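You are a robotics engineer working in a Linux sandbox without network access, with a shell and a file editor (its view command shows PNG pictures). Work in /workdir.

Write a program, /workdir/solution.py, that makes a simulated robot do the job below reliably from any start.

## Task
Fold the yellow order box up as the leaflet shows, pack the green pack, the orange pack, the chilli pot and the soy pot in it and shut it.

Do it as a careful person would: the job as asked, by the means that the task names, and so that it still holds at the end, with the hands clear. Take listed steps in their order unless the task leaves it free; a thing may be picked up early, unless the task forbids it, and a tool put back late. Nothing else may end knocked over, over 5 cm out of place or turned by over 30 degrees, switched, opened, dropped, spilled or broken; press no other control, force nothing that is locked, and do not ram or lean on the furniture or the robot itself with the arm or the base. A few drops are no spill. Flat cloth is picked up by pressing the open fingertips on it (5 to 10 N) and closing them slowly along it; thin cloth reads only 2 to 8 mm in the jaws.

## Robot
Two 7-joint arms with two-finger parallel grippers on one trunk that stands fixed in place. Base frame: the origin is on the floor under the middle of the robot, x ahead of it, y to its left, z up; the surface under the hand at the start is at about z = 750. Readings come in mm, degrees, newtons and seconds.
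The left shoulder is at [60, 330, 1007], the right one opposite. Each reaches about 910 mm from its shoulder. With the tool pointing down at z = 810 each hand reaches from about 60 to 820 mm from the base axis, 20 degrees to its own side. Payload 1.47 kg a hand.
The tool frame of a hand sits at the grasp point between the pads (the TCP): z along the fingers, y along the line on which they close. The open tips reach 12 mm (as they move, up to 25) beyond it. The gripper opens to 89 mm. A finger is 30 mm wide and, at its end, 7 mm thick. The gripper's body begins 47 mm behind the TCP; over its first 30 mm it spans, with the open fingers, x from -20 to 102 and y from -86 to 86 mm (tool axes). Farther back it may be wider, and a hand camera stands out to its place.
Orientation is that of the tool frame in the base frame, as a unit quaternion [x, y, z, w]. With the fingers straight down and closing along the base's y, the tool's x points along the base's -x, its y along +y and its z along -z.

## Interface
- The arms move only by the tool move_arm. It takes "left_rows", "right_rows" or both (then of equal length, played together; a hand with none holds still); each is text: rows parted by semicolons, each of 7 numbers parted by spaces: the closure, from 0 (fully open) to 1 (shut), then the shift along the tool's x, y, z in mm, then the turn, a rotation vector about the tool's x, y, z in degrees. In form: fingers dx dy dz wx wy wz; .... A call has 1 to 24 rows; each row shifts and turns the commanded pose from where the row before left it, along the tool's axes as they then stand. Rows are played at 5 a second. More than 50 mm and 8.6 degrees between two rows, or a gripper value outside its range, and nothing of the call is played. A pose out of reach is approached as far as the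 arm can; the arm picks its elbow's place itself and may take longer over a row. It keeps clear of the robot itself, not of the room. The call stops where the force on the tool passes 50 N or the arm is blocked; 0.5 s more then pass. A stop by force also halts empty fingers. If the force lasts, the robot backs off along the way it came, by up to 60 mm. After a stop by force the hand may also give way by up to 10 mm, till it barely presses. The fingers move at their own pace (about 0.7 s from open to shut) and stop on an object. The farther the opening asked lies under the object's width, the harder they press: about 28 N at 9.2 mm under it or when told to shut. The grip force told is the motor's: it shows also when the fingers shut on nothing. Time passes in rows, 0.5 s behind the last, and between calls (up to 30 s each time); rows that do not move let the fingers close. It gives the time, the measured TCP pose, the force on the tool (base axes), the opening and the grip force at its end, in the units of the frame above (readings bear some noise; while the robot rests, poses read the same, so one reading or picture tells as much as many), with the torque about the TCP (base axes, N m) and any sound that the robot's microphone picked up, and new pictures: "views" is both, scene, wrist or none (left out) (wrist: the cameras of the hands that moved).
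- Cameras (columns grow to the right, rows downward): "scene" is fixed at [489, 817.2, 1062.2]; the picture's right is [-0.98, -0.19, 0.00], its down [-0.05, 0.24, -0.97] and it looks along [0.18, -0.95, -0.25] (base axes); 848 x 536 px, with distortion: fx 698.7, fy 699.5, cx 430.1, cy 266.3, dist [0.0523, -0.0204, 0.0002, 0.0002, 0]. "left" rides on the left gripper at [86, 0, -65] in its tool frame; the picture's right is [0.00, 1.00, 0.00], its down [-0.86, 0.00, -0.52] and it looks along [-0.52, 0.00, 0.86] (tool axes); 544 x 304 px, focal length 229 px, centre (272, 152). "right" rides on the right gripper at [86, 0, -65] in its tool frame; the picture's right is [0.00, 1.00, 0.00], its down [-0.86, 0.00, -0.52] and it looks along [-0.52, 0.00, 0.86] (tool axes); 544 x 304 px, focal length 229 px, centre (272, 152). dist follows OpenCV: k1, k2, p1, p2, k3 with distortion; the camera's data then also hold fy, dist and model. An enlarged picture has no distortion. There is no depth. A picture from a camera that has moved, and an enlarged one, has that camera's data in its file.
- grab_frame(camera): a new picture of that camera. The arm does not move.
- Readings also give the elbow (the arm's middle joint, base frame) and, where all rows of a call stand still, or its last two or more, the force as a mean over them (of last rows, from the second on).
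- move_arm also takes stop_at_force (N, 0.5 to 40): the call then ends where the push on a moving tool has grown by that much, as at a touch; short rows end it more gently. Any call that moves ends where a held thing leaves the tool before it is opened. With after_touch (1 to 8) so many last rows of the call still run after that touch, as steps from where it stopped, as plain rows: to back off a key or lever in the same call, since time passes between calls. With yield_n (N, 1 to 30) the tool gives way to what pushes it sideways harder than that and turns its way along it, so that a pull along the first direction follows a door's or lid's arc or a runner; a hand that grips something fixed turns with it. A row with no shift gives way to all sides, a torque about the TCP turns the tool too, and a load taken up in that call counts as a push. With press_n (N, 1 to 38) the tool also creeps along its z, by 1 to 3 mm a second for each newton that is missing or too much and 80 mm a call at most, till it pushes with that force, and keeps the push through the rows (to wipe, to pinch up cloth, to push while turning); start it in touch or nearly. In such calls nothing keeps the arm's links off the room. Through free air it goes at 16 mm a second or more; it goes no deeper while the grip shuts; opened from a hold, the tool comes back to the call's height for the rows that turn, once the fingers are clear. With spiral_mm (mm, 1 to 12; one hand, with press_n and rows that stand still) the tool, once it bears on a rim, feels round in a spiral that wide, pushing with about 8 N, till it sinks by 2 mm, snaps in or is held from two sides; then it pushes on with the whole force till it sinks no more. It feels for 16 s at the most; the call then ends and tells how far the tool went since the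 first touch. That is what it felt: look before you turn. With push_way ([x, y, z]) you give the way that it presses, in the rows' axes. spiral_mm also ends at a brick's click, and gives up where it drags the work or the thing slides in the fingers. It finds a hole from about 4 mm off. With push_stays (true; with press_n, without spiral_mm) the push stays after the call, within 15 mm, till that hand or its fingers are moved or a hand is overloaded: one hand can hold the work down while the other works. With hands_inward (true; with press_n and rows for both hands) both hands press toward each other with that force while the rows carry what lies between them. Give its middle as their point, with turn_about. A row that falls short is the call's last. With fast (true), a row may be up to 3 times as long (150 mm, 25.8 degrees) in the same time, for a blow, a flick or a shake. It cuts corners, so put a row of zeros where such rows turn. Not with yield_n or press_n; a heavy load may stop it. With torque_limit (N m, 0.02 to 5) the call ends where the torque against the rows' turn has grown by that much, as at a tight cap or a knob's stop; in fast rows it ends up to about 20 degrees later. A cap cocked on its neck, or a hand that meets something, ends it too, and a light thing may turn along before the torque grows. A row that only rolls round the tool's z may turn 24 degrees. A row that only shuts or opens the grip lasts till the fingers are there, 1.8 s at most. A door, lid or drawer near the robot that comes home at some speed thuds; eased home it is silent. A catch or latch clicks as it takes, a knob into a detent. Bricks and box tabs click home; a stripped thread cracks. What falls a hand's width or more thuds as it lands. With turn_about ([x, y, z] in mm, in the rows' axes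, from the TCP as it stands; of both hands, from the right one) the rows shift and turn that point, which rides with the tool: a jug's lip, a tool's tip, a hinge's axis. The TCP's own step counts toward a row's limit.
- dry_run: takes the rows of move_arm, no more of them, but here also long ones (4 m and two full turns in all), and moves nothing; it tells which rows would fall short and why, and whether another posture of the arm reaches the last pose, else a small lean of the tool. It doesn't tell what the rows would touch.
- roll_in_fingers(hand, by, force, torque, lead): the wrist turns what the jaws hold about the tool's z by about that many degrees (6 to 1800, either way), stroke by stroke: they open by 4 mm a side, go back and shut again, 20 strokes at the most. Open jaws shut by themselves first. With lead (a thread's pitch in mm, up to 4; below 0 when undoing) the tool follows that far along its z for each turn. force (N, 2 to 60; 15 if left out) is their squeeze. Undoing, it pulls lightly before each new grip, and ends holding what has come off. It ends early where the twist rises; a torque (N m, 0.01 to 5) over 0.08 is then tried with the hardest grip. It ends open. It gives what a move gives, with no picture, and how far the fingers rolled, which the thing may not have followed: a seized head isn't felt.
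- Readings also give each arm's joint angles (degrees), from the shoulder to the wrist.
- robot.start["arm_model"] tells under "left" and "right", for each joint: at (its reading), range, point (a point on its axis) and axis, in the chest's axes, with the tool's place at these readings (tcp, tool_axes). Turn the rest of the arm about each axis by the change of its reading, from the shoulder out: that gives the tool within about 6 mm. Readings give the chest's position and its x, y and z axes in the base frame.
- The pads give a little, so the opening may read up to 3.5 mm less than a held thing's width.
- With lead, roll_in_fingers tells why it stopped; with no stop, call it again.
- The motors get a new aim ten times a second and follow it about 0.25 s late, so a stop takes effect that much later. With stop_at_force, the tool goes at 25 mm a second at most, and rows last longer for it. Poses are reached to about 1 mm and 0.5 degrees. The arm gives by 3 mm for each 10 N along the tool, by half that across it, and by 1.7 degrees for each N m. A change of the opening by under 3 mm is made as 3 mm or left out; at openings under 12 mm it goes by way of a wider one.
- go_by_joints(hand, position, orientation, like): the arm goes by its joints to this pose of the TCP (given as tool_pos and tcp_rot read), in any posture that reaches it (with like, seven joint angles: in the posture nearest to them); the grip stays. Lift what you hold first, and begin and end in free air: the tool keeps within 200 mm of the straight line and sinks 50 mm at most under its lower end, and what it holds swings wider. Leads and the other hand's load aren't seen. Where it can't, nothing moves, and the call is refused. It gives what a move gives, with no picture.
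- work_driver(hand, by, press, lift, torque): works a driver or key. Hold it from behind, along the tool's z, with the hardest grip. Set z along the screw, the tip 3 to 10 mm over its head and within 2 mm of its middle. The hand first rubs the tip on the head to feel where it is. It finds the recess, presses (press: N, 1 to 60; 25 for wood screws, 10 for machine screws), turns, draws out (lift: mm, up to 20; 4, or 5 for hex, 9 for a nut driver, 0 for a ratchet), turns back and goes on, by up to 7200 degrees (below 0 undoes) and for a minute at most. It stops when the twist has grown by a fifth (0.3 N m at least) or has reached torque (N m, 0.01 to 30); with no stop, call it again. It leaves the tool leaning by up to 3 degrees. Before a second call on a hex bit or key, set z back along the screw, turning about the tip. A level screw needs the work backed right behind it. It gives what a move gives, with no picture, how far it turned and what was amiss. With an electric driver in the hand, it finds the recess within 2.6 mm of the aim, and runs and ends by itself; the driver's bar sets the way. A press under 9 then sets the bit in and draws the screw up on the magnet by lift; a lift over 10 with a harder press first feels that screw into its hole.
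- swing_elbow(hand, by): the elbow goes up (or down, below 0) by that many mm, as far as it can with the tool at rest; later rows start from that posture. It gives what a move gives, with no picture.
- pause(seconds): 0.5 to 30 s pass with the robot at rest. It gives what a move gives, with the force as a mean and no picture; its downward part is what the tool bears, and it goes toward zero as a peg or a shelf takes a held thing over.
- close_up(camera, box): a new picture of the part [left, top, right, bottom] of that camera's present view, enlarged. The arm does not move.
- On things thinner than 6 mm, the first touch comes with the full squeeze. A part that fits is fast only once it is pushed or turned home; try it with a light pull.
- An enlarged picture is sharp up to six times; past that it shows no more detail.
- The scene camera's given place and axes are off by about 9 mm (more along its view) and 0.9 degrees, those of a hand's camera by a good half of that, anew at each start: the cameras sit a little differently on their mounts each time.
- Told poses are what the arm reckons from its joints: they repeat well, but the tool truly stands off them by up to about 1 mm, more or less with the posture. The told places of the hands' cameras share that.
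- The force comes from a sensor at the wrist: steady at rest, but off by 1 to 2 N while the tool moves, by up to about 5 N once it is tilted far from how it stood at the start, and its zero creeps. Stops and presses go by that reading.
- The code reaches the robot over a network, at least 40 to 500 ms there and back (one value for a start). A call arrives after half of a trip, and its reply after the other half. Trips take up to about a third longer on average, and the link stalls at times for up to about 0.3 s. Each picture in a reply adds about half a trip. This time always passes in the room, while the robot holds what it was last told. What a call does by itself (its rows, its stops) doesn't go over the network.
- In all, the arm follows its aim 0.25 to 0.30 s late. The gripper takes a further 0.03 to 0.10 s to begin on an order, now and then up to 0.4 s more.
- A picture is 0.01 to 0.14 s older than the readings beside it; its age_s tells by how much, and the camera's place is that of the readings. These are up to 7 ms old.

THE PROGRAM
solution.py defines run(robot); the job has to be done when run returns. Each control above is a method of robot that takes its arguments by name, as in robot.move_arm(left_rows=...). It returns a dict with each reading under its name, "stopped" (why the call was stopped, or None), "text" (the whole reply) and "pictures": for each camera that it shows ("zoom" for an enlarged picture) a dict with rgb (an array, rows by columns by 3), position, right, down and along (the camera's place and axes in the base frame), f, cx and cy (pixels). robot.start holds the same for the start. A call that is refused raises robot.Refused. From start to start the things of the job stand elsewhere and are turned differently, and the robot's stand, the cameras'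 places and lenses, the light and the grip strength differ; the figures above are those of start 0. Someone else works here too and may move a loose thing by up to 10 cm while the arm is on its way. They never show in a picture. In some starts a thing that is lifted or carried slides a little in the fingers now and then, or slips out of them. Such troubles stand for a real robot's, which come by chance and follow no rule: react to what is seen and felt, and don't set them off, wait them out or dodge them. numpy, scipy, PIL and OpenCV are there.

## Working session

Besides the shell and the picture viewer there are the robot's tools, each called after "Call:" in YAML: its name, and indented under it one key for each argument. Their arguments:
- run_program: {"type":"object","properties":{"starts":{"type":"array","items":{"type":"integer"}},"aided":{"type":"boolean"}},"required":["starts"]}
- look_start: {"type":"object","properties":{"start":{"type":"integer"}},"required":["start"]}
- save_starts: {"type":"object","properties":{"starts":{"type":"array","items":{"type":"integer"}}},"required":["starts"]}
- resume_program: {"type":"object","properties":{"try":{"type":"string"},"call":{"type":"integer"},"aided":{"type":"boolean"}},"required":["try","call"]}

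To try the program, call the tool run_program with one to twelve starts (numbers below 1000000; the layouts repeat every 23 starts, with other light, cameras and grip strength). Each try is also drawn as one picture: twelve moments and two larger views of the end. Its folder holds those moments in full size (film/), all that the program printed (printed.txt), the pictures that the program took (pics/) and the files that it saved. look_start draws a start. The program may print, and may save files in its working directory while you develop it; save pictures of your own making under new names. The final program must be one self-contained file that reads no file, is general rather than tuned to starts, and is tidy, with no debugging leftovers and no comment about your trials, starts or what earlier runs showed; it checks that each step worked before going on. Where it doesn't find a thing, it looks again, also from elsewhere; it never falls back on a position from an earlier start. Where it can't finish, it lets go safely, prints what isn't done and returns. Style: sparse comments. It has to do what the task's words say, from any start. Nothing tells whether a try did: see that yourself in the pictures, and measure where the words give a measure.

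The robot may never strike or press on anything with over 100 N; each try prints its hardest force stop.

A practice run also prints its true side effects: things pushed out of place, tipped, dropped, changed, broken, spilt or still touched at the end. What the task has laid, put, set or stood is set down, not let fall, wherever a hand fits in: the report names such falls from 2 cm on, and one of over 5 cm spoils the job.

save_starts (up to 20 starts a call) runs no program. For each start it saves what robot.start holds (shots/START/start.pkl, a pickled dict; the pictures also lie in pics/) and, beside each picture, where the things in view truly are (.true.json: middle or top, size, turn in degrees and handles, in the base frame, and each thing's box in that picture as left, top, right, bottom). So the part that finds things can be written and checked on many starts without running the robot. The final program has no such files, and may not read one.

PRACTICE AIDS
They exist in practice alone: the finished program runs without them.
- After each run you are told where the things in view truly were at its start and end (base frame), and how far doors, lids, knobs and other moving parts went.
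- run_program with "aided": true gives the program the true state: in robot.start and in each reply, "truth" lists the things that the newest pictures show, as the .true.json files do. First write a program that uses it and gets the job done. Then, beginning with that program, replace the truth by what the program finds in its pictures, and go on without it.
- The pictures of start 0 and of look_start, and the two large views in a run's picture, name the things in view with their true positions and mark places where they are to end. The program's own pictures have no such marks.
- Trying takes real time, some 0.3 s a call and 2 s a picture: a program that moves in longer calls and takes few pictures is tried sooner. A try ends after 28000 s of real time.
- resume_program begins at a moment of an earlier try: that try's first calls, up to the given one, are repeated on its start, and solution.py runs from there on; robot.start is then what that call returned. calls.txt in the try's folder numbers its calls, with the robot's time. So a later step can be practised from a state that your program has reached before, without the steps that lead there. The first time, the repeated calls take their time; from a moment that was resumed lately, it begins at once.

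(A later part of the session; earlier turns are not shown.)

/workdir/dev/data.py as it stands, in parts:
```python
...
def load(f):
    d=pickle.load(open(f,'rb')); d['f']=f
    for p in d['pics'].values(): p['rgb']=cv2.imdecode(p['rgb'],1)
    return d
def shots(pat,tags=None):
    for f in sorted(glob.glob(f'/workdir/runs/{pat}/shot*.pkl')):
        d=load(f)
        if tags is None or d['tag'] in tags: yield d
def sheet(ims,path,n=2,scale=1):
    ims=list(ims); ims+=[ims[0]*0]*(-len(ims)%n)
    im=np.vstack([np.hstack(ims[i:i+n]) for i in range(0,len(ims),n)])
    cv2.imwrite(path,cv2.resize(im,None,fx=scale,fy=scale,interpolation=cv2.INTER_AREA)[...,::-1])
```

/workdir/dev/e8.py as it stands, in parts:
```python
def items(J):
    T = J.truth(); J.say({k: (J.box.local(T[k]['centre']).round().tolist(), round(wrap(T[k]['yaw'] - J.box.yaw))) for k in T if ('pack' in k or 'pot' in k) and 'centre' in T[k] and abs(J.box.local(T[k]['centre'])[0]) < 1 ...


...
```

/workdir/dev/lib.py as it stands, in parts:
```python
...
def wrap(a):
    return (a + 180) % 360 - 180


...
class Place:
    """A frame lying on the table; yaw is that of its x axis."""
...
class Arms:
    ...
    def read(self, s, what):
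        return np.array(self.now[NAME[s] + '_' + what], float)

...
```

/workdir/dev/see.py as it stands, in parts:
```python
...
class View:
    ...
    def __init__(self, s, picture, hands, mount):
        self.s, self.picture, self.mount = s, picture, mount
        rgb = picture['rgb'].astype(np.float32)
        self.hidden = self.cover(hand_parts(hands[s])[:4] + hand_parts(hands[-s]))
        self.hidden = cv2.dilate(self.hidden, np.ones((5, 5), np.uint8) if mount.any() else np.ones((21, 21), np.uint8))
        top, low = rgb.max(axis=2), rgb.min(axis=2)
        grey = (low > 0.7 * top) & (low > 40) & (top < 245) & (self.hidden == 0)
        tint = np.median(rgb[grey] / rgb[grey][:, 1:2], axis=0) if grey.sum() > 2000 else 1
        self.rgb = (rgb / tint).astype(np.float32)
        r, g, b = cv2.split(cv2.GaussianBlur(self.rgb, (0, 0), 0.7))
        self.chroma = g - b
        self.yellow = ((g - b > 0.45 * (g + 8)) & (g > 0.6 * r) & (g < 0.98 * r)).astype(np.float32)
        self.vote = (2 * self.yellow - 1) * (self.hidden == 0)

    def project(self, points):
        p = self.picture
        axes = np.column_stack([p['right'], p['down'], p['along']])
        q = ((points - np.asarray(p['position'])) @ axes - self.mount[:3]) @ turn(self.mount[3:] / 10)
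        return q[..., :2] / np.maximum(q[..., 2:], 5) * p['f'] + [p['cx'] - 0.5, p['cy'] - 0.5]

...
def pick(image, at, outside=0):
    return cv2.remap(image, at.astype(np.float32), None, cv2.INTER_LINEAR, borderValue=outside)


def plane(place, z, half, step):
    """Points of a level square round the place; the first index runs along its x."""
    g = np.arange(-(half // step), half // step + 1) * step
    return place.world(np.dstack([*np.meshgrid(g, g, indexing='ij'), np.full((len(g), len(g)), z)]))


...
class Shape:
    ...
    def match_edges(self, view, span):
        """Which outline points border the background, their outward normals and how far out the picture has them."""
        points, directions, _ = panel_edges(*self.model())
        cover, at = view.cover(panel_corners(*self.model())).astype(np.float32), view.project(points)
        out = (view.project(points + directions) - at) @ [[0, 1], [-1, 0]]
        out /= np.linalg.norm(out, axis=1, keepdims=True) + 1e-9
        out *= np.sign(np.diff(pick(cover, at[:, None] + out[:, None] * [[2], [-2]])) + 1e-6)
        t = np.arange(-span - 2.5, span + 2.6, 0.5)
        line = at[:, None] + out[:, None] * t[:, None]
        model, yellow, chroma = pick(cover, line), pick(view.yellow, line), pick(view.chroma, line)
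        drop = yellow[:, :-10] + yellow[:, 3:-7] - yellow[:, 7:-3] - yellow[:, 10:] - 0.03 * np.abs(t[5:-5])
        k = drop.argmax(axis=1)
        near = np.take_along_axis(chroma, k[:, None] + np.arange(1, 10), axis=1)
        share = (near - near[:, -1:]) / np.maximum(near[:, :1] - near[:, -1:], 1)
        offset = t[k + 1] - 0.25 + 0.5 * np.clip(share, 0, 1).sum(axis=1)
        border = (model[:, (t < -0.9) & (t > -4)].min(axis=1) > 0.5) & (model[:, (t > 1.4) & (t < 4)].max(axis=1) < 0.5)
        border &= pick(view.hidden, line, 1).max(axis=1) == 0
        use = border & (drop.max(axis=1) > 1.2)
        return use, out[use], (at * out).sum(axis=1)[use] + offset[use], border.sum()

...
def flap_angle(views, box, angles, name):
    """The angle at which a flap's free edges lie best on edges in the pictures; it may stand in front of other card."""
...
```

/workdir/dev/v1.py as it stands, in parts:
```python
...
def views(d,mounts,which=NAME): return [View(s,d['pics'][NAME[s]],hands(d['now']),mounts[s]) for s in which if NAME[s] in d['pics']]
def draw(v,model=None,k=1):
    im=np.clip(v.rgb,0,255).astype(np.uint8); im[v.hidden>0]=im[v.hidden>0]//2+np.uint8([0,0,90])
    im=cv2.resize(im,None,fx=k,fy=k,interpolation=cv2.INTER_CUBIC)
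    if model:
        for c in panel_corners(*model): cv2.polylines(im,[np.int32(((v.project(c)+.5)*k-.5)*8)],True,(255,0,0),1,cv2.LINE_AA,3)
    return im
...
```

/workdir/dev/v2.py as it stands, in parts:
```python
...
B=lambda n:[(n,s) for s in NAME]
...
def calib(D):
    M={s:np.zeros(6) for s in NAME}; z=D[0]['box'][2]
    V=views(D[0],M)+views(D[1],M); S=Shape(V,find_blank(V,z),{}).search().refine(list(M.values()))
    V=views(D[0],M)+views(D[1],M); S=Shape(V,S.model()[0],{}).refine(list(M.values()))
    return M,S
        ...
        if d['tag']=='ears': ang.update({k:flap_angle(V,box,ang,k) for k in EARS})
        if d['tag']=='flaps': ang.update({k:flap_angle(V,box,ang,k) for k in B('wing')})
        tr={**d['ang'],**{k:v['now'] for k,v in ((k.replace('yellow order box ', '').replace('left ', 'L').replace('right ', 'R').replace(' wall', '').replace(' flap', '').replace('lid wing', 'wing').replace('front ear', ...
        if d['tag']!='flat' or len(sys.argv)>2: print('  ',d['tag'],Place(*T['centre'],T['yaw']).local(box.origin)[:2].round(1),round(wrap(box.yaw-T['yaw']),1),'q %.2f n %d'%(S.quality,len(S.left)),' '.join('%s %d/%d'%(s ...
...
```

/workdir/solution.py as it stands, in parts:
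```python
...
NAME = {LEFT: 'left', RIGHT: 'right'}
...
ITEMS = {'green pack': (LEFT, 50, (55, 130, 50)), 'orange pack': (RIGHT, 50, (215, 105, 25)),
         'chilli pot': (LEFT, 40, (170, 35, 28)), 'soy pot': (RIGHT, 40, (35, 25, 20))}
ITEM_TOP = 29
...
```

View /workdir/tmp/a.png

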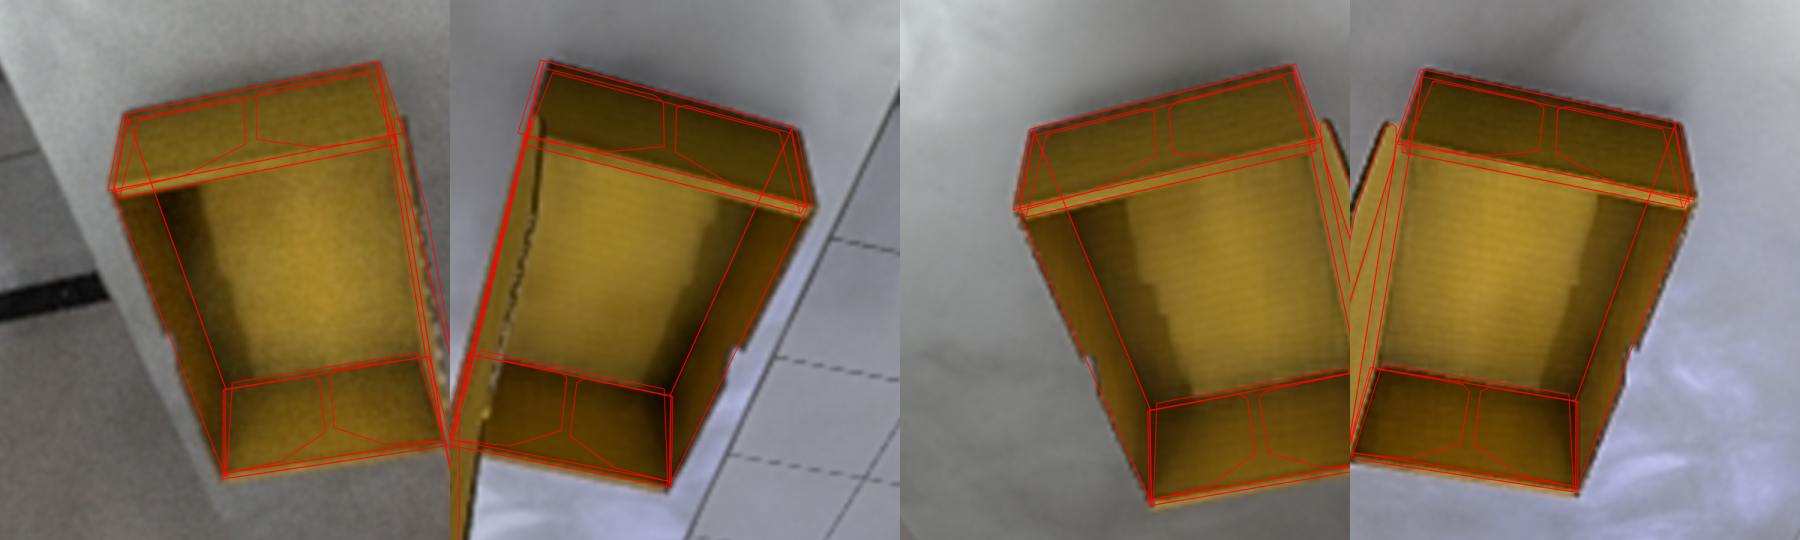

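```bash
cd /workdir/dev && python3 - <<'E'
s=open('see.py').read()
s=s.replace("        self.chroma = g - b\n","")
s=s.replace("model, yellow, chroma = pick(cover, line), pick(view.yellow, line), pick(view.chroma, line)","model, yellow, blue = pick(cover, line), pick(view.yellow, line), pick(view.rgb[..., 2], line)")
s=s.replace('''        near = np.take_along_axis(chroma, k[:, None] + np.arange(1, 10), axis=1)
        share = (near - near[:, -1:]) / np.maximum(near[:, :1] - near[:, -1:], 1)
        offset = t[k + 1] - 0.25 + 0.5 * np.clip(share, 0, 1).sum(axis=1)
''','''        near = np.take_along_axis(blue, k[:, None] + np.arange(1, 11), axis=1)
        rise = near[:, -1:] - near[:, :3].mean(axis=1, keepdims=True)
        card = np.clip((near[:, -1:] - near) / np.maximum(rise, 1), 0, 1).sum(axis=1)
        offset = np.where(rise[:, 0] > 25, t[k + 1] - 0.25 + card / 2, t[k + 5])
''')
open('see.py','w').write(s)
s=open('v2.py').read()
s=s.replace("        if d['tag']=='flaps': ang.update({k:flap_angle(V,box,ang,k) for k in B('wing')})\n","")
open('v2.py','w').write(s)
E
python3 v2.py '034*' | cut -c1-140
```

```text
/034_start0 [ 4.8 -0.3 -7.5 -3.6 -3.5  5.3] [-0.8 -1.3 -1.4  0.9 -3.  -1.9] err [0.5 0.6] 0.2 q 0.98 rms 0.31 t 1.1
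   creased [-0.1  0.8] 0.2 q 0.97 n 393 back 23/61 t 0.1
   front [0.7 1.5] -0.3 q 0.96 n 169 front 69/70 back 23/23 t 0.1
   back [-0.   0.2] -0.3 q 0.96 n 380 front 55/70 back 100/164 lid 9/10 Lbe -38/-38 Rbe -39/-40 t 0.3
   ears [-0.2  0.1] -0.5 q 0.87 n 400 front 56/51 back 76/82 lid 18/9 Lfe 84/86 Rfe 82/83 Lbe 82/82 Rbe 80/81 t 0.5
   tray [-1.   1.2] -0.3 q 0.89 n 522 back 90/91 lid 7/6 tuck -7/-1 t 0.2
   packed [-0.9  1.3] 0.0 q 0.83 n 428 back 91/89 lid 5/7 tuck -5/-1 t 0.2
   flaps [-0.9  1.7] -0.3 q 0.95 n 446 back 90/89 lid 8/9 tuck 71/72 Lwing 139/104 Rwing 139/96 t 0.3
   shut [-0.9  0.6] -0.4 q 0.98 n 484 lid 86/91 t 0.2
034_start19 [ 2.5 -2.3 -0.6  1.5 -4.9  0.4] [ 0.3 -6.1 -1.1  5.3 -0.5  2.4] err [-0.1 -1.6] 0.1 q 0.97 rms 0.25 t 1.1
   creased [0.9 0.5] -0.1 q 0.93 n 396 back 23/62 t 0.1
   front [2.  0.3] 0.5 q 0.95 n 173 front 69/69 back 22/23 t 0.1
034_start21 [-1.  -2.2 -1.7 -6.3 -0.9 -1.4] [-0.8 -7.9 -2.3  1.   3.9 -4.4] err [0.1 0.1] 0.3 q 0.97 rms 0.26 t 1.1
   creased [-0.1  0.1] 0.5 q 0.95 n 395 back 23/63 t 0.1
   front [0.4 1. ] 0.8 q 0.95 n 173 front 70/70 back 23/23 t 0.1
   back [-0.1  0.8] 0.8 q 0.86 n 415 front 57/70 back 88/161 lid 4/0 Lbe -28/-30 Rbe -27/-30 t 0.3
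   back [-0.6 -0.2] 0.4 q 0.95 n 357 front 57/70 back 75/161 lid 2/0 Lbe -15/-16 Rbe -15/-16 t 0.2
   ears [-1.1 -0.3] 0.2 q 0.96 n 333 front 59/60 back 76/76 lid 1/0 Lfe 82/83 Rfe 82/82 Lbe 76/76 Rbe 74/76 t 0.4
/034_start9 [-3.4  0.2  7.9  0.1 -4.4 -1.7] [ 0.4 -0.1 -3.   4.4 -2.4 -1.3] err [0.3 0.3] -0.1 q 0.93 rms 0.35 t 1.1
   creased [-0.6 -0.1] -0.3 q 0.86 n 399 back 23/62 t 0.1
   front [0.6 0.1] -0.3 q 0.94 n 160 front 68/67 back 22/23 t 0.1
   back [-0.6  0.4] -0.0 q 0.91 n 399 front 55/67 back 92/160 lid 0/1 Lbe -30/-31 Rbe -31/-31 t 0.3
   back [-0.5  0.4] -0.3 q 0.94 n 375 front 56/67 back 72/160 lid 0/-1 Lbe -14/-15 Rbe -15/-15 t 0.3
   back [ 0.1 -0.3] 0.5 q 0.94 n 360 front 56/67 back 78/160 lid 1/-1 Lbe -20/-21 Rbe -21/-21 t 0.3
   ears [-0.7  0.4] 0.3 q 0.96 n 339 front 57/56 back 76/77 lid 1/-1 Lfe 82/83 Rfe 82/83 Lbe 78/78 Rbe 78/78 t 0.5
   tray [-0.8  0.4] 0.2 q 0.95 n 346 back 88/87 lid 3/1 tuck -2/0 t 0.2
   packed [-0.9  0.5] 0.3 q 0.93 n 368 back 88/89 lid 3/1 tuck 1/0 t 0.2
   flaps [-0.2  0.4] 0.3 q 0.98 n 451 back 89/89 lid 7/9 tuck 73/71 Lwing 136/104 Rwing 151/96 t 0.3
   shut [-0.8 -0.1] 0.2 q 0.98 n 519 lid 87/91 t 0.2
```

```bash
cd /workdir/dev && cat > v3.py <<'E'
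from v2 import *
acc={n:[] for n in ITEMS}
for r in ('034_start0','034_start9','034_start19','034_start21'):
    D=list(shots(r)); M,S=calib(D)
    for d in D:
        n=d['tag']
        if n in ITEMS and n in d['T']:
            T=d['T'][n]; v=views(d,M,[ITEMS[n][0]])[0]
            acc[n].append(pick(v.rgb,v.project(plane(Place(*T['centre'][:2],d['box'][2],T['yaw']),29,50,.25))))
ims=[np.clip(np.mean(a,0),0,255).astype(np.uint8) for a in acc.values()]
print([len(a) for a in acc.values()])
for im,n in zip(ims,acc):
    print(n,'x',im[::8,200-60 if 'pack' in n else 200,1][10:41].tolist()); print('   y',im[200+72 if 'pack' in n else 200,::8,2].tolist())
    print('  colours',im[200+72,200+150],im[200,200-150],im[200+40,200],im[200,200+48],im[200,200+72])
sheet(ims,'/workdir/tmp/a.png',4,1)
E
python3 v3.py
```

```text
[8, 5, 4, 4]
green pack x [153, 152, 149, 179, 208, 207, 187, 186, 177, 181, 185, 185, 181, 183, 188, 189, 190, 188, 201, 206, 210, 207, 204, 206, 210, 210, 210, 206, 158, 161, 168]
   y [157, 159, 160, 159, 159, 200, 211, 208, 204, 207, 205, 202, 201, 199, 200, 201, 200, 198, 200, 199, 201, 200, 201, 203, 203, 203, 206, 206, 169, 137, 149, 183, 197, 198, 127, 117, 126, 137, 152, 189, 177, 119, 70, 59, 51, 52, 63, 47, 34, 42, 71]
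  colours [ 57 100  53] [185 182 178] [222 216 204] [200 199 183] [110 133  99]
orange pack x [127, 122, 110, 170, 169, 169, 168, 166, 169, 169, 169, 169, 168, 166, 168, 168, 168, 166, 168, 167, 167, 166, 165, 163, 164, 163, 162, 149, 89, 95, 98]
   y [106, 105, 102, 101, 133, 154, 153, 155, 155, 154, 154, 154, 153, 154, 154, 154, 154, 155, 155, 155, 156, 156, 156, 157, 157, 157, 156, 156, 156, 156, 133, 153, 158, 154, 47, 31, 31, 31, 70, 114, 107, 56, 19, 16, 16, 16, 20, 22, 20, 22, 37]
  colours [117  62  16] [132 129 120] [170 169 160] [175 169 159] [152  94  55]
chilli pot x [157, 156, 155, 157, 158, 160, 165, 170, 77, 83, 121, 136, 114, 171, 123, 136, 135, 150, 123, 149, 131, 139, 85, 91, 119, 183, 161, 165, 148, 148, 150]
   y [192, 189, 189, 189, 189, 188, 191, 195, 198, 199, 198, 197, 193, 189, 185, 182, 184, 148, 104, 96, 89, 84, 76, 73, 96, 128, 134, 80, 58, 57, 57, 55, 55, 64, 154, 153, 134, 123, 129, 135, 137, 138, 141, 140, 141, 141, 142, 146, 148, 150, 149]
  colours [119 118 121] [178 180 192] [176 131 126] [147  61  55] [186 160 154]
soy pot x [116, 109, 106, 108, 136, 165, 167, 60, 58, 63, 109, 152, 141, 168, 72, 42, 153, 75, 62, 181, 52, 37, 38, 49, 161, 113, 104, 104, 105, 104, 105]
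   y [107, 109, 111, 113, 114, 114, 116, 116, 117, 117, 118, 119, 119, 119, 118, 135, 163, 47, 38, 39, 39, 40, 40, 93, 106, 38, 48, 158, 46, 49, 53, 59, 68, 77, 170, 145, 90, 57, 58, 65, 85, 90, 93, 97, 100, 105, 110, 112, 112, 112, 111]
  colours [86 86 86] [114 115 116] [57 52 46] [65 61 59] [171 170 170]
```

View /workdir/tmp/a.png

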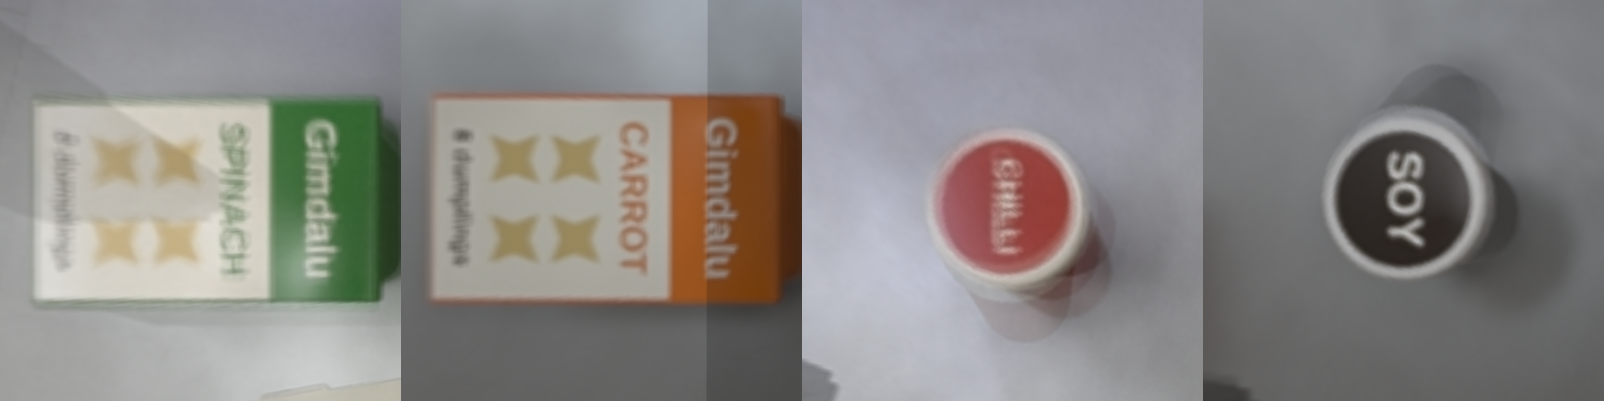

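```bash
cd /workdir/dev && cat >> see.py <<'E'


def item_top(name, step):
    """Sketch of an item's top: its colours, its extent and the part in the item's own colour."""
    _, width, colour = ITEMS[name]
    half = np.array([27, 45] if width > 45 else [21, 21])
    n = 2 * (half // step).astype(int) + 1
    x, y = np.meshgrid(*[(np.arange(4 * k) - 2 * k + 0.5) * step / 4 for k in n], indexing='ij')
    if width > 45:
        inside = (abs(x) < 26) & (abs(y - 1) < 43.5)
        ink = ((y > 17.5) | (abs(x) > 24.5) | (y < -41)) + 0.35 * (abs(x) < 20) * ((abs(y - 7) < 3) * 1.0 - (abs(y - 29.5) < 3.5))
        stars = np.hypot(abs(x) - 10, abs(y + 12.7) - 8.3) < 5.5
    else:
        inside, stars = np.hypot(x, y) < 20, np.zeros(x.shape, bool)
        ink = (np.hypot(x, y) < 16.7) - 0.3 * (np.hypot(x, y) < 8)
    image = 220 + ink[..., None] * np.subtract(colour, 220)
    image[stars] = 210, 180, 110
    return [cv2.resize(a.astype(np.float32), (int(n[1]), int(n[0])), interpolation=cv2.INTER_AREA)
            for a in (image, inside, inside * (ink > 0.9))]


def redness(rgb):
    rgb = np.asarray(rgb, float)
    return (rgb[..., 0] - rgb[..., 1]) / (rgb[..., 0] + rgb[..., 1] + 10)


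def match_item(view, name, place, half, step):
    """Best match of the item's top, turned like the place, in a square round it."""
    image, inside, ink = item_top(name, step)
    image = (image - np.average(image.reshape(-1, 3), axis=0, weights=inside.ravel())) * inside[..., None]
    grid = plane(place, ITEM_TOP, half + 48, step)
    at = view.project(grid)
    seen = pick(view.rgb, at)

    def mean(values, weights):
        return cv2.filter2D(values, -1, weights / weights.sum(), borderType=cv2.BORDER_CONSTANT)
    together = sum(cv2.filter2D(seen[..., c], -1, image[..., c]) for c in range(3)) / np.sqrt((image ** 2).sum() * inside.sum())
    spread = np.sqrt(np.maximum(mean((seen ** 2).sum(axis=2), inside) - (mean(seen, inside) ** 2).sum(axis=2), 0) + 150)
    own, hue = redness(ITEMS[name][2]), redness(mean(seen, ink))
    fits = (hue / own > 0.3 if abs(own) > 0.2 else abs(hue - 0.03) < 0.1) & (mean(np.float32(pick(view.hidden, at, 1)), inside) < 0.1)
    score = together / spread * fits * (np.linalg.norm(grid[..., :2] - place.origin[:2], axis=2) <= half)
    i = np.unravel_index(score.argmax(), score.shape)
    return score[i], Place(*grid[i][:2], place.origin[2], place.yaw)


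def find_item(view, name, around, half):
    """Score and place of the item's best match within `half` of a point."""
    def best(origin, yaws, half, step):
        return max((match_item(view, name, Place(*origin, yaw), half, step) for yaw in yaws), key=lambda match: match[0])
    pack = ITEMS[name][1] > 45
    _, place = best(around, range(0, 360, 15) if pack else [0], half, 3 if pack else 2)
    for turns in ((-9, -6, -3, 0, 3, 6, 9), (-1.5, 0, 1.5)) if pack else [[0]]:
        score, place = best(place.origin, place.yaw + np.array(turns), 6, 1)
    return score, place
E
cat > v4.py <<'E'
from v2 import *
import json
R={n:[] for n in ITEMS}
def test(v,T,tag,z=750):
    for n in ITEMS:
        if n not in T: continue
        sc,p=find_item(v,n,[550,0,z],520); e=np.linalg.norm(p.origin[:2]-T[n]['centre'][:2])
        c=v.project(np.array(T[n]['centre'])+[0,0,15]); vis=25<c[0]<520 and 25<c[1]<280 and not v.hidden[int(c[1])-12:int(c[1])+12,int(c[0])-12:int(c[0])+12].any()
        R[n].append((tag,sc,e,wrap(p.yaw-T[n]['yaw']) if 'pack' in n else 0,vis))
for i in range(0,40,2):
    st=pickle.load(open(f'/workdir/shots/{i}/start.pkl','rb'))
    T={t['name']:t for g in glob.glob(f'/workdir/shots/{i}/pics/*.true.json') for t in (lambda x:x if isinstance(x,list) else x.get('things'))(json.load(open(g)))}
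    for v in views({'pics':st['pictures'],'now':st},{s:np.zeros(6) for s in NAME}): test(v,T,'start')
for r in glob.glob('/workdir/runs/034*'):
    D=list(shots(r.split('/')[-1])); M,S=calib(D)
    for d in D:
        if d['tag']=='A':
            for v in views(d,M): test(v,d['T0'],'A')
        if d['tag'] in ITEMS: test(views(d,M,[ITEMS[d['tag']][0]])[0],{k:t for k,t in d['T'].items() if k==d['tag']},'close')
        if d['tag']=='packed':
            for v in views(d,M): test(v,d['T'],'packed',752)
for n,L in R.items():
  for tag in ('start','A','close','packed'):
    l=[x for x in L if x[0]==tag]; hit=[x for x in l if x[2]<20]
    print(n,tag,len(hit),'/',len(l),'hit sc',np.percentile([x[1] for x in hit],[0,20,50]).round(2) if hit else '','err',np.max([x[2] for x in hit]+[0]).round(1),np.max([abs(x[3]) for x in hit]+[0]).round(1),'false',np.round(sorted([x[1] for x in l if x[2]>=20])[-3:],2),'missed vis',sum(x[4] for x in l if x[2]>=20))
E
time python3 v4.py
```

```text
green pack start 20 / 40 hit sc [0.7  0.85 0.88] err 19.9 167.0 false [0.69 0.71 0.81] missed vis 2
green pack A 1 / 8 hit sc [0.91 0.91 0.91] err 1.2 0.0 false [0.   0.   0.68] missed vis 3
green pack close 4 / 8 hit sc [0.85 0.85 0.87] err 1.3 0.5 false [0.   0.   0.64] missed vis 3
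green pack packed 3 / 4 hit sc [0.83 0.83 0.83] err 2.2 1.5 false [0.] missed vis 1
orange pack start 22 / 40 hit sc [0.76 0.84 0.86] err 10.9 1.5 false [0.72 0.73 0.85] missed vis 1
orange pack A 4 / 8 hit sc [0.83 0.84 0.86] err 3.1 1.5 false [0.73 0.74 0.75] missed vis 0
orange pack close 4 / 5 hit sc [0.47 0.69 0.83] err 11.9 1.0 false [0.65] missed vis 1
orange pack packed 2 / 4 hit sc [0.79 0.8  0.8 ] err 2.3 0.5 false [0.73 0.74] missed vis 2
chilli pot start 19 / 40 hit sc [0.34 0.79 0.82] err 14.4 0 false [0.61 0.63 0.8 ] missed vis 1
chilli pot A 2 / 8 hit sc [0.83 0.84 0.85] err 4.2 0 false [0.25 0.39 0.63] missed vis 0
chilli pot close 4 / 4 hit sc [0.71 0.79 0.85] err 2.2 0 false [] missed vis 0
chilli pot packed 4 / 4 hit sc [0.66 0.76 0.82] err 2.2 0 false [] missed vis 0
soy pot start 21 / 40 hit sc [0.78 0.8  0.83] err 17.0 0 false [0.67 0.77 0.86] missed vis 2
soy pot A 4 / 8 hit sc [0.79 0.84 0.88] err 2.8 0 false [0.47 0.5  0.51] missed vis 0
soy pot close 4 / 4 hit sc [0.72 0.78 0.82] err 1.0 0 false [] missed vis 0
soy pot packed 4 / 4 hit sc [0.8  0.81 0.82] err 2.0 0 false [] missed vis 0
real	4m6.160s
user	4m10.736s
sys	0m2.604s
```

```bash
cd /workdir/dev && cat > v5.py <<'E'
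from v2 import *
ims=[]
for r in sorted(glob.glob('/workdir/runs/034*')):
    D=list(shots(r.split('/')[-1])); M,S=calib(D)
    for d in D:
        if d['tag'] in('A','green pack','packed'):
            for n in ('green pack','orange pack'):
              if d['tag']=='green pack' and n[0]=='o': continue
              v=views(d,M,[ITEMS[n][0]])[0]; T=d['T0'][n]
              sc,p=find_item(v,n,[550,0,750],520); e=np.linalg.norm(p.origin[:2]-T['centre'][:2])
              if e>10:
                im=draw(v); cv2.circle(im,np.int32(v.project(p.origin+[0,0,29])),9,(255,0,0)); cv2.putText(im,'%s %s %.2f'%(d['tag'],n,sc),(5,15),0,.5,(255,255,0)); ims.append(im)
sheet(ims,'/workdir/tmp/a.png',4,.8)
E
python3 v5.py
```

```text
(no output)
```

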